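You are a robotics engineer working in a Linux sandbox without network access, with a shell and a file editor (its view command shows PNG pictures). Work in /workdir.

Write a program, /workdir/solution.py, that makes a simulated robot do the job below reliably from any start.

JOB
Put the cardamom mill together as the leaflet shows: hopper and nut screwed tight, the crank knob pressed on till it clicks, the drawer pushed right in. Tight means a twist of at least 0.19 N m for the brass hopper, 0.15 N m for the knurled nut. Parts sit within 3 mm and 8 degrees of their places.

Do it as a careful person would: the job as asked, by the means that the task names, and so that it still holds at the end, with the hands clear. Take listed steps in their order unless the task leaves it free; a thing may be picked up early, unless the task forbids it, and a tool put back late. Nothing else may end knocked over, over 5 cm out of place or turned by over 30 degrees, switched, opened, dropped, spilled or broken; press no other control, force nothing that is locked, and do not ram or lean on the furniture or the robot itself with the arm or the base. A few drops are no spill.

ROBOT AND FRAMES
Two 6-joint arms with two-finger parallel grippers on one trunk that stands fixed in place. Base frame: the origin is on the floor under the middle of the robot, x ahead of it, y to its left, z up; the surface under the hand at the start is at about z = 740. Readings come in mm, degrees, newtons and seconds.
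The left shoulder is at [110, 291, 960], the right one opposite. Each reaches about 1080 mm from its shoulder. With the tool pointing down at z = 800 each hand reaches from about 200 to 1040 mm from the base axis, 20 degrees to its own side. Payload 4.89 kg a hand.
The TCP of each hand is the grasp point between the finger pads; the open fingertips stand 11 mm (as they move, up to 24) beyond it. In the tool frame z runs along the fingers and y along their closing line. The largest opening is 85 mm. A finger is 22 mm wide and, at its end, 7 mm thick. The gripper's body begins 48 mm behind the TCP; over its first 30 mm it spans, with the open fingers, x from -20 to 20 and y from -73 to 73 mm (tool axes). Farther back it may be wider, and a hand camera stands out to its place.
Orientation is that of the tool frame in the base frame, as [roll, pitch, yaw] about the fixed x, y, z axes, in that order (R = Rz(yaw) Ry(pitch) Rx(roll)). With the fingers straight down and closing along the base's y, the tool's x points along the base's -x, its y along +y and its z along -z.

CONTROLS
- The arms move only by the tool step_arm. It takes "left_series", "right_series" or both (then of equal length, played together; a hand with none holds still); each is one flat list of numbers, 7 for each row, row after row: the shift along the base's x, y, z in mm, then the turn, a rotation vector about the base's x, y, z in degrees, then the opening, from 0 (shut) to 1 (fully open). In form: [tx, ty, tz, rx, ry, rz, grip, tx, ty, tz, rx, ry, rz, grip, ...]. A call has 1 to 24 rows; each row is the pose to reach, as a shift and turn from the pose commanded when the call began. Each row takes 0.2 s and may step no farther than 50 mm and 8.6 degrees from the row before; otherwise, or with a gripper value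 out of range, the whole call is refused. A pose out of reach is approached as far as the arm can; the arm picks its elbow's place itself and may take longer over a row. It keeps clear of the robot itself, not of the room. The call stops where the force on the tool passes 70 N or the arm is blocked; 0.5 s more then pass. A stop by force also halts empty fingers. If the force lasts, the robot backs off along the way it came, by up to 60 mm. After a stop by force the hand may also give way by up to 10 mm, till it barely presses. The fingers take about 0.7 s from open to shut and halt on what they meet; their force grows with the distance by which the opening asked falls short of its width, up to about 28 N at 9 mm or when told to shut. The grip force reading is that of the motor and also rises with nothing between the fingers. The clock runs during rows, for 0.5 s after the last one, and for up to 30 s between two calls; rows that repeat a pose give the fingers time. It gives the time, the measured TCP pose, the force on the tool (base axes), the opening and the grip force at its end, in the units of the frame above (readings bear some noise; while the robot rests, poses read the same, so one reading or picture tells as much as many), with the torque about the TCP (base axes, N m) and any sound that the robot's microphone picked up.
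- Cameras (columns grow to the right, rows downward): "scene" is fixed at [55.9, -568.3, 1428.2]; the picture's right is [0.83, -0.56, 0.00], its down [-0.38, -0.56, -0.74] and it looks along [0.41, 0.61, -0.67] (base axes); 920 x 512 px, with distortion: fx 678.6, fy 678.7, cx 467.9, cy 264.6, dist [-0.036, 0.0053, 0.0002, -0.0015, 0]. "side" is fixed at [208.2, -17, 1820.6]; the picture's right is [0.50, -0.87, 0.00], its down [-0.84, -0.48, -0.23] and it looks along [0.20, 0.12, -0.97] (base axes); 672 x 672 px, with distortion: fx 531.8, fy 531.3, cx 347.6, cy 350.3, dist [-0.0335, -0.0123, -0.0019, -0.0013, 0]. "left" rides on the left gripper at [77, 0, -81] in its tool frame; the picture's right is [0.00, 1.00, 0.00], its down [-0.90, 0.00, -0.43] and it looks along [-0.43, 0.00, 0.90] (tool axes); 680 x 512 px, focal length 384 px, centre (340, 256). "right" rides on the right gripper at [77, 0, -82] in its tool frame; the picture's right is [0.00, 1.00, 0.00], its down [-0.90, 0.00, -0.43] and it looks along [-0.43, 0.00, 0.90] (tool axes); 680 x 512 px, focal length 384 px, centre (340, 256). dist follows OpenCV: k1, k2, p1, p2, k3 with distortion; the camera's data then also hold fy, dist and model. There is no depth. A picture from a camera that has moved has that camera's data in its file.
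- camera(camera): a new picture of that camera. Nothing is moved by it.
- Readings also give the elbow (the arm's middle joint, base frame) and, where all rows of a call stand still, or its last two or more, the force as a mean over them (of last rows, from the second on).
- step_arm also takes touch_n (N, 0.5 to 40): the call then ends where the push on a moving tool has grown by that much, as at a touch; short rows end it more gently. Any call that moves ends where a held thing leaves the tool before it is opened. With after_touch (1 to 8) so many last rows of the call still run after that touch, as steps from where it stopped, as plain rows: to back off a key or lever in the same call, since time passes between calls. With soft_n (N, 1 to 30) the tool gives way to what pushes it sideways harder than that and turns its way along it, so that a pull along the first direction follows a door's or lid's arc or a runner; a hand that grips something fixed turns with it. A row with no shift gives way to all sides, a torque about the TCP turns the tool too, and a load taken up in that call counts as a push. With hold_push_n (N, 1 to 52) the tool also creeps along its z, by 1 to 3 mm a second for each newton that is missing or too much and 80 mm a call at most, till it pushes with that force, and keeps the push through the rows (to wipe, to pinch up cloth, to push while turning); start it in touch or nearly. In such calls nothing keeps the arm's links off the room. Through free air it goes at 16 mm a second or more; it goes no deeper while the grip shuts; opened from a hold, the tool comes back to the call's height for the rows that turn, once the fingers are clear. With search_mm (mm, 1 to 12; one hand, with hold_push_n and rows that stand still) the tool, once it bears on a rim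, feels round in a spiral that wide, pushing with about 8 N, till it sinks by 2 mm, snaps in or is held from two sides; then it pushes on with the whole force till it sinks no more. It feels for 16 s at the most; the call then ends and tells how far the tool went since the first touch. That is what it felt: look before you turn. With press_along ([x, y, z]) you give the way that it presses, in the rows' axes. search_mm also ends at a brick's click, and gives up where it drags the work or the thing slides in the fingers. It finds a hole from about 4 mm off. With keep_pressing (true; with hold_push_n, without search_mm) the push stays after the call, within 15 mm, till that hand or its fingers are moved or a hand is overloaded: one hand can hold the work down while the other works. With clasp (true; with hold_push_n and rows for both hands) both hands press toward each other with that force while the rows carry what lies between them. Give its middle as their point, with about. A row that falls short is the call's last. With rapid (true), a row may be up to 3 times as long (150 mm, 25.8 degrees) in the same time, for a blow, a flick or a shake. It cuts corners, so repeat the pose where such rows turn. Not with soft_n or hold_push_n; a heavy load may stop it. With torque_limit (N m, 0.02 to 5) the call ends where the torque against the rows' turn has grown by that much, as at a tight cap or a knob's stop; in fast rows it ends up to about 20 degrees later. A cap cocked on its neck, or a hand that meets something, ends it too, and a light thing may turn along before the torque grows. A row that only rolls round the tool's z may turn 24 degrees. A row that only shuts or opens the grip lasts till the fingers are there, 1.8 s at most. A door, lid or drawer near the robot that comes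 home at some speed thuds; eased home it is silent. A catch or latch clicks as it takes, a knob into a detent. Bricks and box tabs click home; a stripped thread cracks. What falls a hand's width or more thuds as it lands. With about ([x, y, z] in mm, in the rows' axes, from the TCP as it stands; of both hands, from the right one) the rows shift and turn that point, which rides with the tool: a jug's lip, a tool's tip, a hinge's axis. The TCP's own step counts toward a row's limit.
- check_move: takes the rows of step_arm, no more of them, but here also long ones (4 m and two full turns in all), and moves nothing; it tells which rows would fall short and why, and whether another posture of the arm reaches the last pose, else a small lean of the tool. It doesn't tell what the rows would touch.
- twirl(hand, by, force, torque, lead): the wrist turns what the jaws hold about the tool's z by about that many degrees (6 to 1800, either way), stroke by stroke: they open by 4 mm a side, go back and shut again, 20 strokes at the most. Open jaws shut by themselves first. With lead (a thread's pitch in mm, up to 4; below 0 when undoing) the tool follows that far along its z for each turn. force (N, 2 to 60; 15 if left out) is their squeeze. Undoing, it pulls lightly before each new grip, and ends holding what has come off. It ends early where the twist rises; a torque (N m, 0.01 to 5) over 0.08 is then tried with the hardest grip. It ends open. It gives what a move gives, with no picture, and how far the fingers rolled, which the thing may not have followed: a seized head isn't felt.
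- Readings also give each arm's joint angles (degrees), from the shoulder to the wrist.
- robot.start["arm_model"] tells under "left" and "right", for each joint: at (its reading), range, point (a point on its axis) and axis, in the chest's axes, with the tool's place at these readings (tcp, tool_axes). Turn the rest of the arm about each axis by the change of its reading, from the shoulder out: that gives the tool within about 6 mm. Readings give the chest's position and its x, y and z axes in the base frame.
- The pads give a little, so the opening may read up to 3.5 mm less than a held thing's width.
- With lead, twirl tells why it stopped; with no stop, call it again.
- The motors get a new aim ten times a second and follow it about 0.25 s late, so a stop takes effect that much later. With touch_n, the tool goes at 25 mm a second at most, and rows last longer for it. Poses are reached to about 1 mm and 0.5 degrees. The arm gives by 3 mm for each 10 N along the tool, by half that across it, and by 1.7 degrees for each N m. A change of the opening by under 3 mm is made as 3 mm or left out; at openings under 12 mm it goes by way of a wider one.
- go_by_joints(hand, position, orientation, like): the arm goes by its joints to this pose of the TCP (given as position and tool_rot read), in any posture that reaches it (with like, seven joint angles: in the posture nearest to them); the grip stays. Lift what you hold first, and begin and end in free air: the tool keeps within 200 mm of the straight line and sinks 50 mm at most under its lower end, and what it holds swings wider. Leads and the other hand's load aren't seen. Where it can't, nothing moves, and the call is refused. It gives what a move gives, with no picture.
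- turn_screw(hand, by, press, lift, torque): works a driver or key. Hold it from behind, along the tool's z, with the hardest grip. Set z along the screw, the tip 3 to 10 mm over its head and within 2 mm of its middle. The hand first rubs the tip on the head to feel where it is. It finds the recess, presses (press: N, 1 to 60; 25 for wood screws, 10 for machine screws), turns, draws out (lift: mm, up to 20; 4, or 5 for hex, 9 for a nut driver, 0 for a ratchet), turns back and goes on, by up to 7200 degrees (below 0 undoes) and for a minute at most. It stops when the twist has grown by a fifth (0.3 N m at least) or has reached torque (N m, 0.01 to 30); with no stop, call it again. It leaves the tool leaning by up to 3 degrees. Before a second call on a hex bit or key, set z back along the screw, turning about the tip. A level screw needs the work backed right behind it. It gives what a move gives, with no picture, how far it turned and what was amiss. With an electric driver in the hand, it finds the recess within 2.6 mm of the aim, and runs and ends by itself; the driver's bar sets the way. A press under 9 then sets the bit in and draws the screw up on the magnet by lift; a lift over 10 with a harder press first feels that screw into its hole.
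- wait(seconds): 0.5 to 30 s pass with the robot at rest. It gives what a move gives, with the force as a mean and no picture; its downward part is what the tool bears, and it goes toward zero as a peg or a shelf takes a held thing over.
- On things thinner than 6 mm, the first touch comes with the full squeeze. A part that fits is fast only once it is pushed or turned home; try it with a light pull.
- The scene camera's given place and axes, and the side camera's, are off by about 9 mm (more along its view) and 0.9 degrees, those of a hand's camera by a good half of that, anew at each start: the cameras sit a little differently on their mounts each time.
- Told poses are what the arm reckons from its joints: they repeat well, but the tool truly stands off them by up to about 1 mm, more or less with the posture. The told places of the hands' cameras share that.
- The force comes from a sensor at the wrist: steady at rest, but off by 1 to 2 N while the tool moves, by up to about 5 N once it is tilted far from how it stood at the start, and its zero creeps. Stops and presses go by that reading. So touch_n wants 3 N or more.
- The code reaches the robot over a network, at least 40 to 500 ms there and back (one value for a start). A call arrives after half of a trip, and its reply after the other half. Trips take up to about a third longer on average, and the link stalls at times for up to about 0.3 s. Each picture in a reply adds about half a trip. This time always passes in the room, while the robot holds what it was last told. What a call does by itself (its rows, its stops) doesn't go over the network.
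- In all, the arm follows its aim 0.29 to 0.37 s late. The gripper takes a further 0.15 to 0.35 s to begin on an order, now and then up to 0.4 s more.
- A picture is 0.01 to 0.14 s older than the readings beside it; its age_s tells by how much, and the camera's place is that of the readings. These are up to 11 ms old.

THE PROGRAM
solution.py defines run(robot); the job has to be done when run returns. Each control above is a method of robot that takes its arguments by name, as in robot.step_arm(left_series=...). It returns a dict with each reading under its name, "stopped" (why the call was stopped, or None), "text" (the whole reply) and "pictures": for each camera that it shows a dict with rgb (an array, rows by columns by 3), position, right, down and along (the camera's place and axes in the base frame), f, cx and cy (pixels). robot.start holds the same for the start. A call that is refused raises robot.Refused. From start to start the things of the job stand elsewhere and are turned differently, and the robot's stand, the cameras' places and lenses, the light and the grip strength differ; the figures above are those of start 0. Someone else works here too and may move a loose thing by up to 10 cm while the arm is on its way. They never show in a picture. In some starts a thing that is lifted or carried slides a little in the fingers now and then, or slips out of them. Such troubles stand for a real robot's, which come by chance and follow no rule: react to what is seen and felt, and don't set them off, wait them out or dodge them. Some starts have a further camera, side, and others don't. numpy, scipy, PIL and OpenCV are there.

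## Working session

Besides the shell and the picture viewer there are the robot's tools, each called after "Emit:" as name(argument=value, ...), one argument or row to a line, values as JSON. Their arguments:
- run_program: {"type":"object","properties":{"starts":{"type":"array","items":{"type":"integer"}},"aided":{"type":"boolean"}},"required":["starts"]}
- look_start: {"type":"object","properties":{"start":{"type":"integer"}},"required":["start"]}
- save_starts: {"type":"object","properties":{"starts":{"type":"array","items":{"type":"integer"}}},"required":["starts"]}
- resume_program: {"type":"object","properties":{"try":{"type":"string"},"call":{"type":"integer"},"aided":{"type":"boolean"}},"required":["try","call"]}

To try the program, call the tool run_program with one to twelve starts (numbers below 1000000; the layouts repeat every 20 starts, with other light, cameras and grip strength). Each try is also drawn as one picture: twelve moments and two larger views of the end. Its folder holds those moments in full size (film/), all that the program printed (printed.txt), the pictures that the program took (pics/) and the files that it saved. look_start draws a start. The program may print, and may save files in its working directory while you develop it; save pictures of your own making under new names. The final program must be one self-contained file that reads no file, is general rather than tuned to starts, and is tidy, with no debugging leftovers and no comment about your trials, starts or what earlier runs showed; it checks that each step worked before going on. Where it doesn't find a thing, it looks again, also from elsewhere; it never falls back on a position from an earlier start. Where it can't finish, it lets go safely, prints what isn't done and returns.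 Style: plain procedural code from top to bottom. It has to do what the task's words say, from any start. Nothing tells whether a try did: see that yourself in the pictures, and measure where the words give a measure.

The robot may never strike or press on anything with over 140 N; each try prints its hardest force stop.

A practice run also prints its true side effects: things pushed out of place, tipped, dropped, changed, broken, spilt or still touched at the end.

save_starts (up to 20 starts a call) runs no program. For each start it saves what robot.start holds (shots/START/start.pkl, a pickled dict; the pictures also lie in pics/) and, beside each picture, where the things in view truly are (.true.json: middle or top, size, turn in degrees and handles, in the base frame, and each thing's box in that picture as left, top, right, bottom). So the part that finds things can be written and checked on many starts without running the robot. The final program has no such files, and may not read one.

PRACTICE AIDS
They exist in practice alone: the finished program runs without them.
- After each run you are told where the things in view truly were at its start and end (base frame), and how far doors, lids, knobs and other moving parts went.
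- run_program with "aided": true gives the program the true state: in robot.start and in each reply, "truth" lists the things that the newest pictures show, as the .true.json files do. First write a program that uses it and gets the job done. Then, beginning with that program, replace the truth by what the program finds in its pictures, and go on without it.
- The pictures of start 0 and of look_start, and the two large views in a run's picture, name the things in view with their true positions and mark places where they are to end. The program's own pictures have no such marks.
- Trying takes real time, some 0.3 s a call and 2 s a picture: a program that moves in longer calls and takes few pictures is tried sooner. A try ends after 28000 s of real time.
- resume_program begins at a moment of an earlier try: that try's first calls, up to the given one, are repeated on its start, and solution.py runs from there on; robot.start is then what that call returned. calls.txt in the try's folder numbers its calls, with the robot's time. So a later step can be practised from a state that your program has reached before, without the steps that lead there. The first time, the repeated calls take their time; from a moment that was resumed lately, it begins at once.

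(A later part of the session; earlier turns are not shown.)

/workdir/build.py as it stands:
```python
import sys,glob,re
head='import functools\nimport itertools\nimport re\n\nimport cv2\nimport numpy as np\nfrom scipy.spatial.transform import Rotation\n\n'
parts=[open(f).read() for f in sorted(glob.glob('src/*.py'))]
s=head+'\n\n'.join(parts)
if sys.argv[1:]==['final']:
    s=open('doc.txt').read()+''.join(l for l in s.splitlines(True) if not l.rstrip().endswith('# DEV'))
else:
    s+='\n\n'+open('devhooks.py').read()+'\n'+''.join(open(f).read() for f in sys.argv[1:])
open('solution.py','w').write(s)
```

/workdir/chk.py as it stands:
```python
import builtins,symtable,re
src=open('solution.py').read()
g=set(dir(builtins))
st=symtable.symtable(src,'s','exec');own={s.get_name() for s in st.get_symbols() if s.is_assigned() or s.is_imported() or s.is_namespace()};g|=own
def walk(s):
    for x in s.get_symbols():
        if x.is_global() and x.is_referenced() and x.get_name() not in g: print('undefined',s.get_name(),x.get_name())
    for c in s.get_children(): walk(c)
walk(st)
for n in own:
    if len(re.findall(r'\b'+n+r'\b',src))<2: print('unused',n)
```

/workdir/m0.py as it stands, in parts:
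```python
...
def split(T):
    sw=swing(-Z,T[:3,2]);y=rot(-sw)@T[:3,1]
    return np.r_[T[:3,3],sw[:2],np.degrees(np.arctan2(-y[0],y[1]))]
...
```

```bash
cd /workdir; grep -n "hold_push_n\|touch=\|play(" solution.py; echo; sed -n 1480,1922p solution.py
```

```text
454:def play(hand, poses, **options):
459:        state["aim"][hand] = tool(hand) if stopped or "hold_push_n" in options else part[-1]
474:        stopped = play(hand, poses + poses[-1:] * 2)
484:def feel(hand, *goals, step=2.5, touch=3):
487:    return play(hand, poses + poses[-1:] * 2, touch_n=touch)
494:        play(hand, [state["aim"][hand]])
1393:    if feel(hand, goal, step=5, touch=6):
1418:    feel(hand, shift(0, 0, -3) @ goal @ inv(held), touch=4)
1451:        feel(hand, *poses, step=5, touch=6)
1516:            feel(hand, *(at(z, offset) for z in np.arange(height - 1, floor, -2.4)), at(floor, offset), touch=touch)
1554:        feel(hand, end, touch=6)
1652:    feel("left", fork(), step=5, touch=6)
1670:    if not feel(hand, poses[0], step=5, touch=7) or norm((tool(hand) - poses[0])[:3, 3]) < 3:
1692:    play(hand, [axis @ turn(Z, -angle) @ inv(axis) @ start for angle in angles], hold_push_n=5, torque_limit=0.12)
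1722:    feel(hand, shift(0, 0, -22) @ poses[0], touch=4)
1726:        play(hand, [shift(0, 0, -2.5) @ state["aim"][hand]] * 3)
1748:    if not feel(hand, poses[0], step=5, touch=5):
1749:        feel(hand, poses[1], touch=7)


def let_go():
    """Sets down what a hand holds, on a free spot or else where it came from, and takes the hands out of the way."""
    for hand in HANDS[::-1]:
        if hand in state["held"]:
            name, (grip, origin) = state["held"][hand][0], state["taken"]
            goals = [goal for rest in (0, LYING.get(name, 0))
                     for goal in resting(name, rest, origin[:3, 3])(hand, grip, room(places))]
            cost, goal = min(goals, key=lambda goal: goal[0], default=(np.inf, None))
            set_down(hand, goal if cost < np.inf else origin)
        elif opening(hand) > state["grip"][hand] + 3:
            set_grip(hand, opening(hand) + SPARE)
        park(hand)


# ---------------------------------------------------------------- putting parts on

SIDEWAYS = [(0, 0, 0), (1, 0, 0), (-1, 0, 0), (0, 1, 0), (0, -1, 0), (1, 1, 0), (-1, -1, 0), (1, -1, 0), (-1, 1, 0)]
TWISTS = [(0, 0, angle) for angle in (6, -6, 12, -12, 19, -19, 26)] + SIDEWAYS[1:5]


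def lower(hand, name, seat, mouth, spread):
    """Lowers the held part from over the mouth to its seat, trying to the sides where it sticks.
    Tells whether it got there."""
    grip, top = inv(state["held"][hand][1]), entry(name, seat)
    drop = min(fall(name, seat @ grip, state["taken"][0]["width"], room(places)), MOST_FALL.get(name, 0))
    goal = seat[2, 3] + SHORT.get(name, 0) + drop
    floor, enough = goal if drop else goal - 4, goal + LEEWAY.get(name, 3)

    def at(height, offset):
        way = np.clip((top - 6 - height) / 15, 0, 1)
        return frame([*(mouth + way * (seat[:2, 3] - mouth) + offset[:2]), height], rot(Z * offset[2]) @ seat[:3, :3]) @ grip

    def sink(height, offset):
        """Goes down to a touch, and on from there for as long as the part gives way."""
        for touch in (3, 6, 6, 6):
            feel(hand, *(at(z, offset) for z in np.arange(height - 1, floor, -2.4)), at(floor, offset), touch=touch)
            before, height = height, (tool(hand) @ inv(grip))[2, 3]
            if height < min(enough, goal + 3) or touch > 3 and height > before - 0.8:
                break
            offset = offset + (tool(hand) - at(height, offset))[:3, 3] * [1, 1, 0]
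        return height

    level, base, offset, tries = top, np.zeros(3), np.zeros(3), [*np.multiply(SIDEWAYS, spread), (0, 0, 0)]
    own_weight = load(hand) if name in THREADED else None
    while tries:
        last, offset = offset, base + tries.pop(0)
        move(hand, at(level + 8, last), at(level + 8, offset), at(level + 3, offset), step=10)
        reached = sink(level + 1, offset)
        too_deep = name == "nut" and reached < goal - 2.3  # as it goes when it is upside down
        if reached < enough and not too_deep:
            return True
        if name in THREADED:  # if its thread has caught all the same, the mill comes up with it
            move(hand, at(reached + 4, offset), step=10)
            if load(hand) > own_weight + 1.2:
                sink(reached + 3, offset)
                return True
        if too_deep:
            break
        if reached < level - 3:
            keyed = abs(reached - places["cabinet"][2, 3] - KEYS.get(name, 0)) < 3
            level, base, tries = reached, offset, [*(TWISTS if keyed else SIDEWAYS[1:]), (0, 0, 0)]
    if reached < min(top - 20, seat[2, 3] + MOST_FALL.get(name, 0)):
        return True
    move(hand, at(level + 8, offset), at(top + 14, offset), step=10)
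    return False


def slide_in(hand, spread):
    """Starts the held drawer into its opening. Tells whether it went in."""
    cabinet, grip = places["cabinet"], inv(state["held"][hand][1])
    for x, z, _ in SIDEWAYS[:7]:
        start, end = (cabinet @ shift(x * spread, 0, z) @ place @ grip for place in LANE)
        move(hand, shift(0, 0, 4) @ start, start, step=10)
        feel(hand, end, touch=6)
        reached = (inv(cabinet) @ tool(hand) @ inv(grip))[:3, 3]
        if reached[1] > -64:
            return True
        move(hand, start, step=10)
    return False


def put_on(name):
    """Brings the part to the mill and lowers or slides it into place; the hand still holds it then."""
    hand, seat = fetch(name)
    for spread in (1, 2, 1.5):
        travel(hand, hover(name, seat, inv(state["held"][hand][1])))
        views = [look(hand)]
        refit_held(hand, views[0])
        if name != "knob" or spread > 1:
            refit_cabinet(views)
        if name == "knob":
            find_crank(views)
        elif name not in ("shaft", "drawer"):
            shaft = find_shaft(views)
        seat = max(seats(name), key=lambda other: other[:3, 0] @ seat[:3, 0])
        if name == "shaft":  # it may have rolled in the fingers, and any turn will do
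            seat[:3, :3] = rot(Z * heading((tool(hand) @ state["held"][hand][1])[:3, 0]))
        planned, grip = state["taken"][0], inv(state["held"][hand][1])
        if norm((grip - planned["pose"])[:3, 3]) > 5:
            if fall(name, seat @ grip, planned["width"], room(places)) > MOST_FALL.get(name, 0) + 3:
                raise Trouble(f"the {name} has slid so that the fingers are in the way")
        if name == "knob":
            mouth = apply(places["crank"], [70, 0, 23.5])[:2]
        elif name in ("shaft", "hopper", "drawer"):
            mouth = seat[:2, 3].copy()
        else:
            mouth = apply(shaft, Z * 129.5)[:2]
        if name in ("crank", "washer", "nut"):
            seat[:2, 3] = apply(shaft, Z * (SEATS[name] - SEATS["shaft"]))[:2]
        state["fast"].discard(name)
        went = slide_in(hand, spread) if name == "drawer" else lower(hand, name, seat, mouth, spread)
        if went:
            pose = tool(hand) @ state["held"][hand][1]
            places[name] = frame((pose if name == "drawer" else seat)[:3, 3], rot(Z * heading(pose[:3, 0])))
            mounted[name] = inv(places["cabinet"]) @ places[name]
            return
    state["doubt"] = True
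    raise Trouble(f"the {name} won't go on")


def view_mill():
    """Looks from both sides at where the hand has just worked."""
    views = study(state["hand"], state["aim"][state["hand"]])
    refit_cabinet(views)
    return views


def inspect(name):
    """Tells whether the part on the mill is on its seat. If it has to be taken again, it no longer counts as mounted."""
    views = view_mill()
    if name in ("crank", "nut", "knob"):
        find_crank(views)
    cabinet, pose = places["cabinet"], places[name]
    seat, way = frame([*pose[:2, 3], cabinet[2, 3] + SEATS[name]], pose[:3, :3]), Z
    starts, most, slack = [seat], entry(name, seat) - seat[2, 3] + 3, (1, 1, 2, 2, 2, 5)
    if name == "drawer":
        seat, way = cabinet @ SHUT, -cabinet[:3, 1]
        starts, most, slack = [seat], 64, (2, 2, 0.5, 1, 1, 2)
    elif name == "shaft":
        starts = [find_shaft(views)]
    elif name in ("washer", "nut"):
        starts = [shift(2 * x, 2 * y) @ seat for x, y, _ in SIDEWAYS[:5]]
    poses = [frame(way * far) @ start for start in starts for far in np.arange(0, most, 3.5)]
    pose, score = scan(name, poses, views, slack=slack, others=neighbours(name, pose))
    far = (pose - seat)[:3, 3] @ way
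    seated = far < {"crank": 4.5, "washer": 4.5, "drawer": 2.2}.get(name, 3)
    seen = score + marks_shown(name, pose, views) > 0.65 if name in MARKS else score > 0.38
    upside_down = name in THREADED and name not in state["fast"] and far < -2
    if not seen or upside_down or not (seated or name in (*SHORT, "drawer")):
        del mounted[name], places[name]
        if seen:
            note(name, pose)
        raise Trouble(f"the {name} isn't on its seat")
    if name != "shaft":
        note(name, pose)
    return seated


def steady_crank():
    """Sets the left hand's fingers loosely on both sides of the crank, so that the shaft can't turn along."""
    def fork():
        crank = places["crank"]
        for lean in (60, 52, 45):
            pose = pointing(apply(crank, [62, 0, 4]), heading(crank[:3, 0]), lean) @ shift(0, 0, -23)
            if easiest([[pose, pose @ BACK]], [45], all_but("crank"), ["left"])[0]:
                return pose
        raise Trouble("the left hand can't get to the crank")

    set_grip("left", 45)
    travel("left", fork() @ BACK)
    find_crank([look("left")])
    feel("left", fork(), step=5, touch=6)
    set_grip("left", 18)


def upright_grips(point, turns=(0,)):
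    """Options (see easiest) for a hand to stand straight over the point and to turn there."""
    return [[pointing(point, yaw + angle) for angle in turns] for yaw in range(0, 360, 20)]


def grip_on_mill(options, width, things, hands=HANDS):
    """Takes hold at the first pose of the easiest option. Gives the hand and that option."""
    hand, poses = easiest(options, [width, width + SPARE], things, hands)
    use(hand)
    set_grip(hand, width + SPARE)
    travel(hand, shift(0, 0, 40) @ poses[0])
    before = places["cabinet"]
    refit_cabinet([look(hand)])
    poses = [places["cabinet"] @ inv(before) @ pose for pose in poses]
    if not feel(hand, poses[0], step=5, touch=7) or norm((tool(hand) - poses[0])[:3, 3]) < 3:
        set_grip(hand, 0)
    if abs(opening(hand) - width) > 5:
        set_grip(hand, width + SPARE)
        state["doubt"] = True
        raise Trouble("the grip on the mill failed")
    return hand, poses


def tighten(name):
    """Screws the hopper or the nut down. If no hand holds it, one takes it."""
    hand, (width, _, heights, _) = state["hand"], HOLDS[name][0]
    if hand in state["held"]:
        axis = frame((tool(hand) @ state["held"].pop(hand)[1])[:3, 3])
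    else:
        options = upright_grips(apply(places[name], Z * (heights[0] + finger_reach(width))), (0, -80, -160))
        hand = grip_on_mill(options, width, all_but(name), HANDS if name == "hopper" else ["right"])[0]
        axis = frame(tool(hand)[:3, 3])
    if name == "nut":
        steady_crank()
    start = state["aim"][hand]
    angles = np.arange(7.5, np.clip(to_numbers(hand, start)[5] + 100, 16, 181), 7.5)
    play(hand, [axis @ turn(Z, -angle) @ inv(axis) @ start for angle in angles], hold_push_n=5, torque_limit=0.12)
    squeeze, torque, lead = (30, 0.27, 4) if name == "hopper" else (20, 0.22, 1)
    for _ in range(2 if name == "hopper" else 6):
        upright = pointing([*axis[:2, 3], tool(hand)[2, 3]], heading(-tool(hand)[:3, 0]))
        if norm((upright - tool(hand))[:3, 3]) > 1.2 or tilt(tool(hand)) < 178.5:
            set_grip(hand, width + 8)
            move(hand, upright)
        stopped = call("twirl", hand=hand, by=720, force=squeeze, torque=torque, lead=lead)["stopped"]
        state["aim"][hand], state["grip"][hand] = tool(hand), opening(hand)
        if stopped:
            break
    slipped = re.search(r"at about ([\d.]+) N m", stopped or "")
    if "torque" in (stopped or "") or slipped and float(slipped[1]) > torque - 0.04:
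        state["fast"].add(name)
    set_grip(hand, width + SPARE)
    if name == "nut":
        set_grip("left", 45)
        move("left", state["aim"]["left"] @ BACK)
        park("left")


def press_knob():
    """Presses the knob down with the shut fingertips until it clicks."""
    hand, poses = easiest(upright_grips(apply(places["knob"], Z * (48 + finger_reach(0)))), [0], places)
    use(hand)
    if opening(hand) > 3:
        travel(hand, shift(0, 0, 30) @ poses[0])
    set_grip(hand, 0)
    travel(hand, poses[0])
    rest = force(hand)[2]
    feel(hand, shift(0, 0, -22) @ poses[0], touch=4)
    for _ in range(16):
        if "knob" in state["fast"] or force(hand)[2] - rest > 52:
            break
        play(hand, [shift(0, 0, -2.5) @ state["aim"][hand]] * 3)
    move(hand, poses[0], step=20)


def pushes(cabinet, out):
    """Options (see easiest) for the shut fingers to push the drawer home from this far out."""
    options = []
    for lean in (10, 20, 0, 30):
        for sign in (-1, 1):
            yaw = heading(-sign * cabinet[:3, 1])
            options.append([pointing(apply(cabinet, [0, y, 25]), yaw, sign * lean) @ shift(0, 0, -finger_reach(0))
                            for y in (-out - 76, -72)])
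    return options


def push_drawer():
    """Pushes the drawer in by its knob until it stops."""
    cabinet = places["cabinet"]
    hand, poses = easiest(pushes(cabinet, -(inv(cabinet) @ places["drawer"])[1, 3]), [0], all_but("drawer"))
    use(hand)
    travel(hand, shift(0, 0, 60) @ poses[0])
    set_grip(hand, 0)
    if not feel(hand, poses[0], step=5, touch=5):
        feel(hand, poses[1], touch=7)
    move(hand, frame(cabinet[:3, 1] * -15) @ state["aim"][hand], step=10)
    move(hand, shift(0, 0, 50) @ state["aim"][hand])
    note("drawer", cabinet @ SHUT)


def fit_part(name):
    """Puts the part on, makes it fast, and checks that it sits where it belongs."""
    need("cabinet")
    if name not in mounted:
        put_on(name)
    if name not in THREADED and state["held"]:
        release(state["hand"])
    for _ in range(3):
        if name in THREADED and name not in state["fast"]:
            tighten(name)
        elif name == "knob" and name not in state["fast"]:
            press_knob()
        elif name == "drawer":
            push_drawer()
        seated = inspect(name)
        if seated and (name in state["fast"] or name not in SHORT):
            return
        if name != "knob":
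            state["fast"].discard(name)
    if not seated:
        if name in SHORT and name not in state["fast"] and mounted[name][2, 3] > SEATS[name] + SHORT[name] - 1.5:
            del mounted[name]  # it never took, so it is put on anew
        raise Trouble(f"the {name} won't go home")


def guide(options, width, things):
    """Takes hold at the first pose of the easiest option, goes through its other poses and lets go."""
    hand, poses = grip_on_mill(options, width, things)
    if len(poses) > 1:
        move(hand, *poses[1:], step=8, degrees=5)
    set_grip(hand, width + SPARE)


def view_crank():
    """Looks from above at the cabinet, the crank and its knob."""
    hand, poses = easiest(upright_grips(apply(places["cabinet"] @ mounted["crank"], [30, 0, 55])), [0], {})
    use(hand)
    views = study(hand, poses[0])
    refit_cabinet(views)
    find_crank(views)
    note("knob", scan("knob", [places["knob"]], views, slack=(1, 1, 1, 1, 1, 5))[0])


def point_crank():
    """Turns the crank by its nut to point as the leaflet shows, and trues it up by its knob."""
    need("cabinet")
    level = shift(0, 0, SEATS["crank"])
    for allowed in (1.3, 1.3, 1.4, 1.7, 2.2, 3.5):
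        view_crank()
        cabinet = places["cabinet"]
        angle, miss = -heading(mounted["knob"][:3, 3]), (mounted["knob"] - KNOB)[:2, 3]
        if norm(miss * [0.6, 1]) < allowed:
            return
        # The crank's weight leans the shaft in its play, so the hand sets it a little the other way.
        point = apply(cabinet @ level @ KNOB, [-1.5, 0, 20 + finger_reach(28)])
        by_knob = [[pointing(point, heading(cabinet[:2, :2] @ miss) + side)] for side in (90, -90)]
        if norm(miss) < 7 and easiest(by_knob, [28, 28 + SPARE], all_but("knob"))[0]:
            guide(by_knob, 28, all_but("knob"))
        else:
            point = apply(cabinet, [-1, 0, SEATS["nut"] + 5 + finger_reach(25.6)])
            guide(upright_grips(point, (0, angle / 2, angle)), 25.6, all_but("nut"))
        note("crank", places["cabinet"] @ level)
        note("knob", places["crank"] @ KNOB)
    raise Trouble("the crank won't stay as it should")


def lane_is_free(cabinet):
    """Whether, with the cabinet standing so and the mill on it, a hand can slide the drawer in and push it home."""
    things, start = {**all_but(*HOLDS), "cabinet": cabinet, "hopper": cabinet @ shift(0, 0, 94)}, cabinet @ LANE[0]
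    slides = [[start @ grip["pose"], cabinet @ LANE[1] @ grip["pose"]] for grip in grips("drawer", start, 40, 1)]
    return (above(room(all_but(*HOLDS, "cabinet"))[2], apply(start, SHAPES["drawer"]["corners"])).min() > 1
            and easiest(slides, [56], things)[0] and easiest(pushes(cabinet, 52), [0], things)[0])


def place_for_cabinet():
    """The least change of the cabinet's pose that leaves the drawer a way in; None if it needs none, or none helps."""
    cabinet, heights = places["cabinet"], room(all_but("cabinet"))[8]
    if lane_is_free(cabinet):
        return None
    changes = sorted(itertools.product((0, 20, 40), range(-96, 97, 12)), key=lambda change: change[0] + change[1] ** 2 / 12)
    for back, angle in changes[1:]:
        steps = [cabinet @ shift(0, back * part) @ turn(Z, angle * part) for part in (0.3, 0.65, 1)]
        if min(above(heights, apply(step, SHAPES["cabinet"]["corners"])).min() for step in steps) > -3:
            if lane_is_free(steps[-1]) and lane_is_free(steps[-1] @ shift(0, -4)):
                return steps[-1]
    return None


def ready_cabinet():
    """Finds the cabinet and its front, and shifts it a little if the drawer would have no way in."""
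    for _ in range(3):
        need("cabinet")
        views = []
        for front in (places["cabinet"], places["cabinet"] @ turn(Z, 180)):
            options = [[pointing(apply(front, [0, -out, up]), heading(front[:3, 1]) + angle)]
                       for out, up in ((110, 150), (60, 170), (0, 200)) for angle in (0, -25, 25)]
            hand, poses = easiest(options, [85], places)
            if hand:
                use(hand)
                set_grip(hand, 85)
                travel(hand, poses[0])
                views.append(look(hand))
        refit_cabinet(views)
        cabinet = fit_turns("cabinet", places["cabinet"], views + state["views"], slack=(1, 1, 1, 0.02, 0.02, 1))[0]
        cabinet = fit(SHAPES["cabinet"], cabinet, views, (1, 1, 1, 0.02, 0.02, 1))[0]
        note("cabinet", cabinet)
        goal = place_for_cabinet()
        if goal is None:
            return
        collar = [pointing(Z * (78 + finger_reach(48.6)), yaw) for yaw in (0, 180, 30, 210, -30, 150)]
        way = cabinet, shift(0, 0, 4) @ cabinet, shift(0, 0, 4) @ goal, goal
        guide([[pose @ grip for pose in way] for grip in collar], 48.6, all_but("cabinet"))
        note("cabinet", goal)
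        state["views"] = []


# ---------------------------------------------------------------- the job

def start_afresh(robot):
    """Sets up the record of the robot, with nothing known of the table yet."""
    places.clear()
    mounted.clear()
    state.update(
        robot=robot,
        now=dict(robot.start),                       # the newest readings
        hand="right",                                # the hand at work
        grip=dict.fromkeys(HANDS, 85.0),             # the opening asked of each hand
        held={},                                     # what a hand holds, and its pose in the tool's frame
        mount=dict.fromkeys(HANDS, NOMINAL_MOUNT),   # each camera's pose in the tool's frame
        grey={},                                     # the table's colour in each camera
        surveys=0,                                   # how often the table has been looked over
        first=([], {}),                              # the views and places from the first time
        last={},                                     # where each thing was last found
        doubt=True,                                  # whether it has to be looked over now
        barred=[],                                   # poses that a hand couldn't get to
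        stuck=set(),                                 # parts for which no grip was found
        fast=set(),                                  # parts that were felt to be tight or heard to click
    )
    state["aim"] = {hand: tool(hand) for hand in HANDS}


def run(robot):
    start_afresh(robot)
    steps = ["cabinet", *list(SEATS)[:-1], "crank's direction", "drawer", "last check of the crank"]
    failures = 0
    while steps and failures < 12:
        try:
            if failures:
                let_go()
            if steps[0] == "cabinet":
                ready_cabinet()
            elif steps[0] in SEATS:
                fit_part(steps[0])
            else:
                point_crank()
            steps, failures = steps[1:], 0
        except Exception as trouble:
            print(f"{steps[0]}: {trouble}")
            state["doubt"] |= not isinstance(trouble, Trouble)
            failures += 0.2 if isinstance(trouble, OutOfReach) else 1
    for _ in range(3):
        try:
            let_go()
            break
        except Exception as trouble:
            print(f"letting go: {trouble}")
    steps += [f"{name} made fast" for name in SHORT if name not in state["fast"] and name not in steps]
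    print("Not done: " + ", ".join(steps) if steps else "The mill is put together.")
```

```bash
cd /workdir; sed -n 380,615p runs/043_start244/calls.txt | awk '{printf "%s:%s:%s  ", $1,$2,substr($4,1,4)} NR%10==0{print ""}'; cat devhooks.py
```

```text
380:886.0:chec  381:888.4:step  382:888.9:came  383:889.5:chec  384:891.5:step  385:891.8:came  386:895.4:chec  387:899.8:step  388:900.2:chec  389:904.4:step  
390:904.7:came  391:905.3:chec  392:907.4:step  393:907.8:came  394:911.1:step  395:911.5:chec  396:913.6:step  397:914.0:came  398:917.5:step  399:919.1:step  
400:921.1:step  401:921.4:chec  402:925.6:step  403:926.0:came  404:929.2:step  405:932.0:step  406:933.5:step  407:935.3:step  408:935.7:chec  409:938.0:step  
410:938.3:came  411:938.9:chec  412:940.9:step  413:941.2:came  414:942.8:chec  415:946.0:step  416:946.4:came  417:947.0:chec  418:949.3:step  419:949.6:came  
420:952.5:step  421:952.9:chec  422:955.1:step  423:955.4:came  424:959.0:step  425:960.5:step  426:962.5:step  427:962.9:chec  428:968.7:step  429:970.1:step  
430:970.4:came  431:972.6:wait  432:975.0:step  433:977.0:step  434:978.7:step  435:979.1:chec  436:984.0:step  437:984.3:came  438:988.6:step  439:990.5:step  
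440:996.2:step  441:997.9:step  442:999.5:step  443:1001.1:step  444:1053.7:twir  445:1055.5:step  446:1057.1:step  447:1110.4:twir  448:1164.1:twir  449:1165.8:step  
450:1167.3:step  451:1168.9:step  452:1169.3:chec  453:1174.1:step  454:1175.9:step  455:1176.3:chec  456:1178.7:step  457:1179.0:came  458:1179.7:chec  459:1181.6:step  
460:1182.0:came  461:1188.0:chec  462:1193.8:step  463:1196.9:step  464:1197.3:came  465:1198.0:chec  466:1199.8:step  467:1200.2:came  468:1206.2:step  469:1206.5:chec  
470:1208.7:step  471:1209.0:came  472:1212.6:step  473:1214.5:step  474:1216.4:step  475:1216.9:chec  476:1222.8:step  477:1225.1:step  478:1229.2:step  479:1230.8:step  
480:1232.3:step  481:1236.7:step  482:1237.1:chec  483:1241.7:step  484:1242.0:came  485:1242.7:chec  486:1244.4:step  487:1244.8:came  488:1250.5:step  489:1250.8:chec  
490:1253.0:step  491:1253.5:came  492:1257.1:step  493:1259.5:step  494:1261.5:step  495:1261.9:chec  496:1266.7:step  497:1267.0:came  498:1270.0:step  499:1272.8:step  
500:1274.4:step  501:1274.8:chec  502:1279.4:step  503:1279.8:chec  504:1283.8:step  505:1285.8:step  506:1286.2:chec  507:1288.2:step  508:1290.5:step  509:1292.1:step  
510:1293.7:step  511:1295.2:step  512:1296.8:step  513:1298.9:step  514:1299.3:chec  515:1301.7:step  516:1302.1:came  517:1302.7:chec  518:1304.7:step  519:1305.0:came  
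520:1306.4:chec  521:1308.6:step  522:1308.9:came  523:1309.5:chec  524:1311.3:step  525:1311.7:came  526:1313.0:chec  527:1317.2:step  528:1318.5:step  529:1318.9:chec  
530:1323.1:step  531:1323.5:came  532:1326.8:step  533:1328.5:step  534:1334.3:step  535:1335.8:step  536:1337.3:step  537:1339.1:step  538:1339.5:chec  539:1344.6:step  
540:1344.9:came  541:1345.5:chec  542:1347.3:step  543:1347.6:came  544:1350.3:step  545:1350.7:chec  546:1352.9:step  547:1353.2:came  548:1356.5:step  549:1358.4:step  
550:1360.2:step  551:1362.0:step  552:1363.8:step  553:1364.2:chec  554:1366.6:step  555:1366.9:came  556:1367.5:chec  557:1369.3:step  558:1369.6:came  559:1371.2:chec  
560:1375.1:step  561:1375.5:chec  562:1379.9:step  563:1380.3:came  564:1381.0:chec  565:1382.7:step  566:1383.1:came  567:1385.8:step  568:1386.2:chec  569:1388.4:step  
570:1388.7:came  571:1392.4:step  572:1394.7:step  573:1396.7:step  574:1397.1:chec  575:1401.9:step  576:1402.3:came  577:1404.9:step  578:1409.7:step  579:1411.2:step  
580:1411.6:chec  581:1414.1:step  582:1416.0:step  583:1420.0:step  584:1425.8:step  585:1427.6:step  586:1429.4:step  587:1431.4:step  588:1431.8:chec  589:1434.2:step  
590:1434.5:came  591:1435.1:chec  592:1436.8:step  593:1437.2:came  594:1438.5:chec  595:1442.5:step  596:1442.9:came  597:1443.5:chec  598:1445.3:step  599:1445.7:came  
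600:1448.6:step  601:1449.1:chec  602:1453.2:step  603:1453.6:came  604:1457.0:step  605:1458.8:step  606:1460.4:step  607:1462.2:step  608:1462.6:chec  609:1467.2:step  
610:1467.5:came  611:1468.1:chec  612:1469.9:step  613:1470.3:came  614:1471.6:chec  615:1476.0:step  import pickle, time, os, json
np.set_printoptions(precision=2,suppress=True,linewidth=250)
DEVN=[0,0,0];DEVT=time.process_time()
def dev_saw(hand,picture,view):
    DEVN[0]+=1;view['n']=DEVN[0]
    d=dict(f=picture['f'],cx=picture['cx'],cy=picture['cy'],jpg=cv2.imencode('.png',picture['rgb'])[1],tool=view['tool'],hand=hand,opening=opening(hand),mount=state['mount'][hand],held=dict(state['held']),clock=state['now']['clock'],tag=state.get('tag'),grey=state['grey'].get(hand),places=dict(places),mounted=dict(mounted),leaflet=SHAPES.get('leaflet'))
    pickle.dump(d,open(f'v{DEVN[0]:03d}_{hand}_{state.get("tag")}.pkl','wb'))
def log(*a):
    with open('log.txt','a') as f: print('[%.0f v%d c%d]'%(state['now']['clock'],DEVN[0],DEVN[1]),*a,file=f)
def stage(t): state['tag']=t.replace(' ','_');log('==',t,'cpu %.0f'%(time.process_time()-DEVT))
def ps(T): return f"{T[:3,3]} yaw {heading(T[:3,0]):.1f} tilt {T[:2,2]*57.3}"
def dev_call(control,arguments,reply):
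    DEVN[1]+=1
    extra=[l[:200] for l in reply['text'].split('\n') if l and not l.startswith(('clock','left_','right_','chest','right joints','left joints','stopped','fingers rolled','strokes','the commanded pose now','hardest press','stops so far'))]
    s=reply['stopped']
    if extra or (s and 'changed by as much as was asked' not in s): log('   call',control,s,extra)
def dev_steps(steps): return steps
def dev_done(steps): pass
def dev_fail():
    DEVN[2]+=1
    return 12*(DEVN[2]>=MAXFAIL)
MAXFAIL=22
def dev_trace(e):
    import traceback
    if not isinstance(e,Trouble): log('TROUBLE CRASH',traceback.format_exc().replace('\n',' // '))
```

```bash
cd /workdir; sed -n 1345,1480p solution.py; sed -n 235,380p runs/043_start244/calls.txt | awk '{printf "%s:%s:%s  ", $1,$2,substr($4,1,4)} NR%10==0{print ""}'
python3 - <<'E'
import cv2,numpy as np,glob
ns=[308,311,315,324,357,360,364,375,402,405,408,413]
ims=[]
for n in ns:
    f=glob.glob(f'runs/043_start244/pics/{n:03d}_*.png')[0]
    im=cv2.resize(cv2.imread(f),(400,301)); cv2.putText(im,f.split('/')[-1],(5,20),0,0.6,(0,255,255),2); ims.append(im)
cv2.imwrite('/tmp/o.png',np.vstack([np.hstack(ims[i:i+4]) for i in range(0,12,4)]))
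E
```

```text
    """Hand, grip and goal for the part, and whether that goal is on the mill or only a better place to take it from.
    None if there is no way."""
    def stand_up(pose):
        return detours(name, pose, 0, 70, lambda goal: routes_to_mill(name, goal))

    pose = places[name]
    if name not in LYING and tilt(pose) > 70:
        return None
    direct = routes_to_mill(name, pose)
    found = direct or stand_up(pose)
    if not found and name in LYING and tilt(pose) > 45:
        found = detours(name, pose, LYING[name], 180, lambda goal: routes_to_mill(name, goal) or stand_up(goal))
    return (*found[0][1:], bool(direct)) if found else None


def levelled(name, pose):
    middle = SHAPES[name]["middle"]
    return frame(apply(pose, middle), rot(Z * heading(pose[:3, 0]))) @ frame(-middle)


def confirm(name, views, first):
    """Refits a loose part to close views, or gives it up as not being there."""
    model, pose = SHAPES[name], places.pop(name)
    options = dict(slack=(4, 4, 3, 10, 10, 10), others=neighbours(name, pose))
    if first:
        starts = [pose, levelled(name, pose)] if tilt(pose) < 30 else [pose]
        gap = gap_under(name, starts[-1])
        if 2 < abs(gap) < 9:
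            starts.append(shift(0, 0, -gap) @ starts[-1])
        pose = scan(name, [shift(4 * x, 4 * y) @ start for start in starts for x, y, _ in SIDEWAYS], views, **options)[0]
        pose, score = fit_turns(name, pose, views, **options)
    else:
        pose = fit(model, pose, views, spreads=(1.5, 1, 0.8, 0.8), **options)[0]
        score = fit(model, pose, views[-1:], (0.5, 0.5, 0.5, 1, 1, 1), (1, 0.8), options["others"])[1]
    if score < 0.36:
        raise Trouble(f"the {name} isn't where it was")
    places[name] = levelled(name, pose) if name in ROUND and tilt(pose) < 6 else pose


def take(hand, name, grip, views):
    width = grip["width"]
    set_grip(hand, grip["wide"])
    travel(hand, places[name] @ grip["pose"] @ BACK)
    confirm(name, views + [look(hand)], False)
    pose = places.pop(name)
    goal = pose @ grip["pose"]
    if name == "washer":  # it is so thin that the fingertips have to go right down to what it lies on
        goal = goal @ shift(0, 0, max(0, grip["pose"][2, 3] + 1 - finger_reach(width)))
    if feel(hand, goal, step=5, touch=6):
        move(hand, state["aim"][hand] @ shift(0, 0, -2))
    arrived = norm((tool(hand) - goal)[:3, 3]) < 4.5
    if arrived:
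        set_grip(hand, 0)
    if not arrived or abs(opening(hand) - width) > min(7.5, width / 2):
        set_grip(hand, opening(hand) + SPARE / 2)
        move(hand, state["aim"][hand] @ BACK)
        raise Trouble(f"the grip on the {name} failed")
    state["held"][hand] = name, inv(tool(hand)) @ pose
    state["taken"] = grip, pose
    move(hand, shift(0, 0, 25) @ state["aim"][hand], step=10)


def release(hand):
    """Opens the fingers; gives the pose in which the part was let go."""
    name, held = state["held"].pop(hand)
    pose = tool(hand) @ held
    set_grip(hand, opening(hand) + SPARE)
    return pose


def set_down(hand, goal):
    name, held = state["held"][hand]
    travel(hand, shift(0, 0, 35) @ goal @ inv(held))
    feel(hand, shift(0, 0, -3) @ goal @ inv(held), touch=4)
    places[name] = release(hand)
    move(hand, state["aim"][hand] @ BACK)


def nudges(name):
    """Options (see easiest) for the shut fingertips to push a loose part a little way toward a free spot.
    A drawer on its side, or a disc on its rim, they push over onto its bottom."""
    pose, heights = places[name], height_map(all_but(name))
    corners, middle = apply(pose, SHAPES[name]["corners"]), apply(pose, SHAPES[name]["middle"])
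    low, high = corners[:, 2].min(), corners[:, 2].max()
    tipping = abs(pose[2, 0]) > 0.7 if name == "drawer" else name in DISCS and 70 < tilt(pose) < 110
    if tipping:
        yaws, levels = [heading(-pose[:3, 2]) + angle for angle in (0, 180)[:1 + (name in ALIKE_OVER)]], [high - 8]
    else:
        yaws = [heading(spot - middle) + aside for aside in (0, 20, -20, 40, -40) for spot in free_spots(name, middle)]
        edges = [heading(places[thing][:3, 0]) for thing in FURNITURE if thing in places]
        yaws += [edge + side for edge in edges for side in range(0, 360, 90)]
        levels = [level for level in (low + 2.5, low + 12) if level < high - 1]
    for yaw, level, angle in itertools.product(yaws, levels, (0, 180, 90, 270)):
        way, (along, across, _) = rot(Z * yaw) @ X, ((corners - middle) @ rot(Z * yaw)).T
        touch = np.r_[middle[:2], level + finger_reach(0)] + way * along[abs(across) < 11].min(initial=0)
        if tipping or min(above(heights, corners + way * far).min() for far in (15, 30, 45)) > -3:
            yield [pointing(touch + way * far, yaw + angle) for far in (-19, 5, 30)]


def nudge(name):
    """Pushes a part that no hand can take, if there is room for that."""
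    hand, poses = easiest(list(nudges(name)), [0], all_but(name))
    if hand:
        use(hand)
        set_grip(hand, 0)
        travel(hand, shift(0, 0, 40) @ poses[0])
        feel(hand, *poses, step=5, touch=6)
        move(hand, shift(0, 0, 40) @ state["aim"][hand])


def fetch(name):
    """Takes the part in a grip that suits the mill, setting it down another way first if need be. Gives hand and seat."""
    for _ in range(4):
        need(name)
        route = choose_route(name)
        if route:
            use(route[0])
            views = study(route[0], places[name] @ route[1]["pose"])
            confirm(name, views, True)
            route = choose_route(name)
        if not route:
            # The first time it may only have been seen wrongly, so it is just looked for anew.
            if name in state["stuck"]:
                nudge(name)
            state["stuck"].add(name)
            del places[name]
            raise Trouble(f"there is no way to take the {name} as it lies")
        hand, grip, goal, direct = route
        use(hand)
        take(hand, name, grip, views)
        if direct:
            return hand, goal
        set_down(hand, goal)
    raise Trouble(f"the {name} won't lie so that it can be mounted")


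235:567.5:chec  236:569.3:step  237:569.6:came  238:572.3:chec  239:576.3:step  240:576.7:came  241:577.2:chec  242:579.0:step  243:579.3:came  244:583.3:step  
245:583.7:chec  246:585.9:step  247:586.3:came  248:589.8:step  249:592.2:step  250:594.2:step  251:594.6:chec  252:598.8:step  253:599.2:came  254:603.0:step  
255:608.3:step  256:609.9:step  257:611.2:step  258:611.6:chec  259:614.0:step  260:614.4:came  261:614.9:chec  262:616.8:step  263:617.1:came  264:618.3:chec  
265:622.7:step  266:623.1:chec  267:627.1:step  268:627.4:came  269:628.0:chec  270:629.8:step  271:630.1:came  272:632.8:step  273:633.2:chec  274:635.4:step  
275:635.8:came  276:639.4:step  277:640.9:step  278:642.6:step  279:643.0:chec  280:647.3:step  281:649.3:step  282:652.1:step  283:652.4:came  284:655.2:step  
285:655.5:came  286:657.9:step  287:658.3:came  288:661.0:step  289:661.5:came  290:666.0:step  291:666.3:came  292:672.3:step  293:673.9:step  294:674.2:came  
295:674.8:chec  296:679.4:step  297:682.3:step  298:682.6:came  299:685.5:step  300:685.8:came  301:688.2:step  302:688.5:came  303:691.2:step  304:691.6:came  
305:696.2:step  306:696.5:came  307:702.6:step  308:704.1:step  309:704.4:came  310:729.7:chec  311:734.5:step  312:735.0:chec  313:739.1:step  314:739.5:came  
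315:740.1:chec  316:742.1:step  317:742.4:came  318:745.0:step  319:745.4:chec  320:748.0:step  321:748.4:came  322:751.9:step  323:753.3:step  324:755.3:step  
325:755.8:chec  326:761.6:step  327:762.0:chec  328:767.6:step  329:769.8:step  330:772.4:step  331:772.7:came  332:775.5:step  333:775.9:came  334:778.2:step  
335:778.6:came  336:781.4:step  337:781.7:came  338:786.3:step  339:786.6:came  340:792.6:step  341:794.2:step  342:794.5:came  343:795.1:chec  344:799.3:step  
345:801.9:step  346:802.3:came  347:805.0:step  348:805.4:came  349:807.7:step  350:808.1:came  351:810.8:step  352:811.1:came  353:815.7:step  354:816.0:came  
355:822.0:step  356:823.6:step  357:823.9:came  358:843.7:chec  359:848.5:step  360:848.9:came  361:849.5:chec  362:851.3:step  363:851.6:came  364:854.3:step  
365:854.6:chec  366:856.8:step  367:857.2:came  368:860.5:step  369:862.3:step  370:864.2:step  371:864.6:chec  372:870.7:step  373:873.0:step  374:873.4:came  
375:876.6:step  376:880.3:step  377:881.9:step  378:883.5:step  379:885.5:step  380:886.0:chec  
```

View /tmp/o.png

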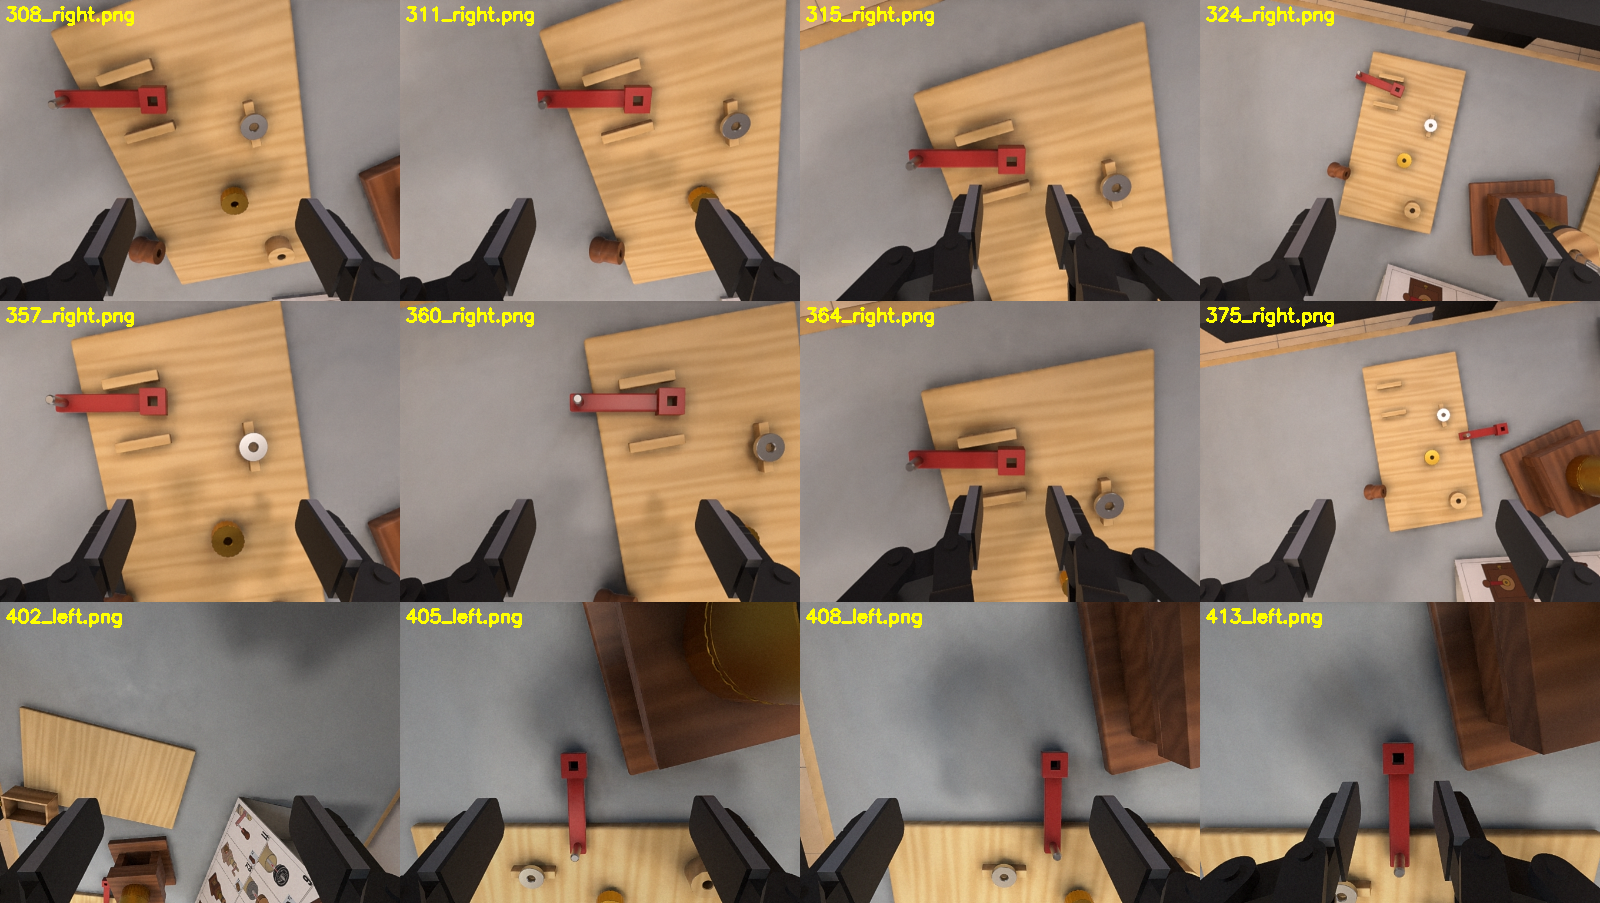

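```bash
cd /workdir; python3 build.py && python3 chk.py; grep -c DEV solution.py
```

```text
unused json
unused os
55
```

Emit:
run_program(
  starts=[244],
)

```text
start 244: the program ran to its end; ended at 1518 s after 625 calls; force stops 0; side effects: none; picture: runs/044_start244/film.png
truly, at the start (base frame, mm): mill cabinet middle [493.0, -4.0, 783.0], turned -161.0 degrees; mill shaft middle [515.0, -183.0, 815.0], turned -90.0 degrees; cone burr middle [366.0, -332.0, 753.0], turned 6.0 degrees; ring burr middle [562.0, 168.0, 759.0], turned -155.0 degrees; bearing ring middle [442.0, 183.0, 757.0], turned -59.0 degrees; hopper lid middle [383.0, 308.0, 755.0], turned 110.0 degrees; crank arm middle [312.0, -286.0, 762.0], turned -106.0 degrees; thick washer middle [365.0, -183.0, 760.0], turned -90.0 degrees; mill drawer middle [267.0, 148.0, 767.0], turned -94.0 degrees; brass hopper middle [519.0, 258.0, 779.0], turned 83.0 degrees; knurled nut middle [434.0, -215.0, 757.0], turned -172.0 degrees; crank knob middle [476.0, -323.0, 757.0], turned -85.0 degrees; leaflet middle [742.0, -5.0, 873.0], turned -96.0 degrees; draining board middle [405.0, -225.0, 753.0], turned -90.0 degrees; bamboo board middle [410.0, 225.0, 745.0], turned -97.0 degrees
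truly, at the end (base frame, mm): mill cabinet middle [493.0, -4.0, 783.0], turned -166.0 degrees; mill shaft middle [493.0, -4.0, 861.0], turned -173.0 degrees; cone burr middle [493.0, -4.0, 829.0], turned 122.0 degrees; ring burr middle [494.0, -4.0, 827.0], turned -166.0 degrees; bearing ring middle [493.0, -5.0, 875.0], turned 14.0 degrees; hopper lid middle [493.0, -5.0, 887.0], turned 107.0 degrees; crank arm middle [459.0, -13.0, 911.0], turned -166.0 degrees; thick washer middle [492.0, -5.0, 914.0], turned 60.0 degrees; mill drawer middle [490.0, 11.0, 771.0], turned -166.0 degrees; brass hopper middle [493.0, -4.0, 845.0], turned 117.0 degrees; knurled nut middle [492.0, -5.0, 923.0], turned 63.0 degrees; crank knob middle [424.0, -21.0, 922.0], turned -21.0 degrees
bearing ring: the bearing ring slipped out
nut: the nut slipped out
The mill is put together.
```

```bash
cd /workdir; cat > solution.py <<'E'
def run(robot):
    print(robot.start["stopped"])
    print([l for l in robot.start["text"].splitlines() if "stop" in l or "hardest" in l or "heard" in l or "contact_force" in l or "position" in l])
E
grep -n "call " runs/044_start244/log.txt | cut -c1-220 | head -30
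```

```text
96:[402 v39 c85]    call twirl the twist at the wrist rose to the torque asked for []
108:[439 v44 c97]    call step_arm stopped in row 8 (left hand): the held thing left the tool; the commanded pose is now the measured one []
196:[763 v83 c189]    call step_arm stopped in row 10 (right hand): the held thing left the tool; the commanded pose is now the measured one ['heard: thud']
236:[1174 v106 c255]    call twirl the twist at the wrist rose to the torque asked for []
261:[1304 v115 c294]    call step_arm None ['heard: snap']
```

Emit:
resume_program(
  try="043_start244",
  call=329,
)

```text
start 244: the program ran to its end; ended at 770 s after 0 calls; force stops 1, the hardest at 70 N; side effects: none; picture: runs/045_start244/film.png
truly, at the start (base frame, mm): mill cabinet middle [493.0, -4.0, 783.0], turned -161.0 degrees; mill shaft middle [515.0, -183.0, 815.0], turned -90.0 degrees; cone burr middle [366.0, -332.0, 753.0], turned 6.0 degrees; ring burr middle [562.0, 168.0, 759.0], turned -155.0 degrees; bearing ring middle [442.0, 183.0, 757.0], turned -59.0 degrees; hopper lid middle [383.0, 308.0, 755.0], turned 110.0 degrees; crank arm middle [312.0, -286.0, 762.0], turned -106.0 degrees; thick washer middle [365.0, -183.0, 760.0], turned -90.0 degrees; mill drawer middle [267.0, 148.0, 767.0], turned -94.0 degrees; brass hopper middle [519.0, 258.0, 779.0], turned 83.0 degrees; knurled nut middle [434.0, -215.0, 757.0], turned -172.0 degrees; crank knob middle [476.0, -323.0, 757.0], turned -85.0 degrees; leaflet middle [742.0, -5.0, 873.0], turned -96.0 degrees; draining board middle [405.0, -225.0, 753.0], turned -90.0 degrees; bamboo board middle [410.0, 225.0, 745.0], turned -97.0 degrees
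truly, at the end (base frame, mm): mill cabinet middle [493.0, -3.0, 783.0], turned -165.0 degrees; mill shaft middle [493.0, -2.0, 861.0], turned 85.0 degrees; cone burr middle [493.0, -3.0, 829.0], turned 21.0 degrees; ring burr middle [492.0, -3.0, 827.0], turned -166.0 degrees; bearing ring middle [493.0, -2.0, 875.0], turned 15.0 degrees; hopper lid middle [494.0, -2.0, 887.0], turned 128.0 degrees; crank arm middle [406.0, -116.0, 758.0], turned -89.0 degrees; thick washer middle [365.0, -183.0, 760.0], turned -90.0 degrees; mill drawer middle [267.0, 148.0, 767.0], turned -94.0 degrees; brass hopper middle [493.0, -3.0, 845.0], turned 147.0 degrees; knurled nut middle [434.0, -215.0, 757.0], turned -172.0 degrees; crank knob middle [477.0, -323.0, 757.0], turned -68.0 degrees
None
['left_position: [469.8, 479.8, 1199.9]', 'left_contact_force: [0.1, 0.4, -0.5]', 'right_position: [469.8, -480.1, 1200.1]', 'right_contact_force: [-0.6, -0.6, 0.7]', 'chest position: [0.0, 0.0, 960.0]', 'stops so far: 1, the hardest at 70 N']
```

```bash
cd /workdir; sed -n 40,236p runs/043_start244/calls.txt | awk '{printf "%s:%s:%s  ", $1,$2,substr($4,1,4)} NR%12==0{print ""}'
```

```text
40:115.8:step  41:116.1:came  42:116.7:chec  43:120.7:step  44:121.1:chec  45:126.1:step  46:126.5:came  47:129.5:chec  48:135.3:step  49:136.6:step  50:136.9:came  51:137.5:chec  
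52:139.4:step  53:139.9:came  54:145.2:step  55:145.6:chec  56:147.7:step  57:148.1:came  58:151.5:step  59:153.2:step  60:155.2:step  61:155.6:chec  62:161.4:step  63:164.0:step  
64:164.5:came  65:171.4:step  66:174.8:step  67:176.3:step  68:178.3:step  69:178.8:chec  70:181.1:step  71:181.5:came  72:182.1:chec  73:184.1:step  74:184.5:came  75:189.3:chec  
76:195.1:step  77:195.5:came  78:196.1:chec  79:198.1:step  80:198.4:came  81:203.9:step  82:204.2:chec  83:206.4:step  84:206.8:came  85:207.4:chec  86:211.6:step  87:213.4:step  
88:215.9:step  89:216.3:came  90:219.1:step  91:219.4:came  92:221.7:step  93:222.1:came  94:224.8:step  95:225.2:came  96:229.7:step  97:230.1:came  98:236.1:step  99:237.7:step  
100:238.0:came  101:238.6:chec  102:242.8:step  103:245.4:step  104:245.8:came  105:248.5:step  106:248.8:came  107:251.2:step  108:251.5:came  109:254.4:step  110:254.8:came  111:259.3:step  
112:259.6:came  113:265.6:step  114:267.2:step  115:267.5:came  116:279.9:chec  117:284.1:step  118:284.6:chec  119:288.4:step  120:288.8:came  121:289.4:chec  122:291.1:step  123:291.5:came  
124:296.3:step  125:296.7:chec  126:298.9:step  127:299.2:came  128:302.8:step  129:304.6:step  130:306.5:step  131:306.9:chec  132:311.5:step  133:312.0:came  134:315.9:step  135:321.8:step  
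136:325.7:step  137:327.3:step  138:329.2:step  139:329.6:chec  140:332.0:step  141:332.4:came  142:333.0:chec  143:335.0:step  144:335.4:came  145:337.5:chec  146:341.7:step  147:342.2:chec  
148:346.4:step  149:346.7:came  150:347.3:chec  151:349.1:step  152:349.5:came  153:353.4:step  154:353.8:chec  155:356.0:step  156:356.3:came  157:359.7:step  158:361.4:step  159:363.4:step  
160:363.9:chec  161:367.8:step  162:368.2:came  163:372.2:step  164:378.1:step  165:383.3:step  166:385.6:step  167:387.4:step  168:389.2:step  169:389.6:chec  170:392.4:step  171:392.8:came  
172:393.4:chec  173:395.1:step  174:395.5:came  175:397.4:chec  176:401.4:step  177:401.8:came  178:402.4:chec  179:404.4:step  180:404.7:came  181:408.0:step  182:408.4:chec  183:410.6:step  
184:411.0:came  185:414.5:step  186:416.9:step  187:418.9:step  188:419.3:chec  189:423.6:step  190:423.9:came  191:426.2:wait  192:429.0:step  193:434.9:step  194:440.3:step  195:447.5:step  
196:498.4:twir  197:500.2:step  198:501.7:step  199:502.2:chec  200:504.6:step  201:504.9:came  202:505.6:chec  203:507.6:step  204:507.9:came  205:510.4:chec  206:513.6:step  207:513.9:came  
208:514.5:chec  209:516.5:step  210:516.8:came  211:522.1:step  212:522.5:chec  213:524.7:step  214:525.0:came  215:528.6:step  216:531.0:step  217:533.0:step  218:533.4:chec  219:538.0:step  
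220:538.3:came  221:542.0:step  222:548.1:step  223:549.7:step  224:551.7:step  225:553.2:step  226:554.8:step  227:556.8:step  228:558.6:step  229:560.6:step  230:562.2:step  231:563.8:step  
232:564.2:chec  233:566.6:step  234:566.9:came  235:567.5:chec  236:569.3:step  
```

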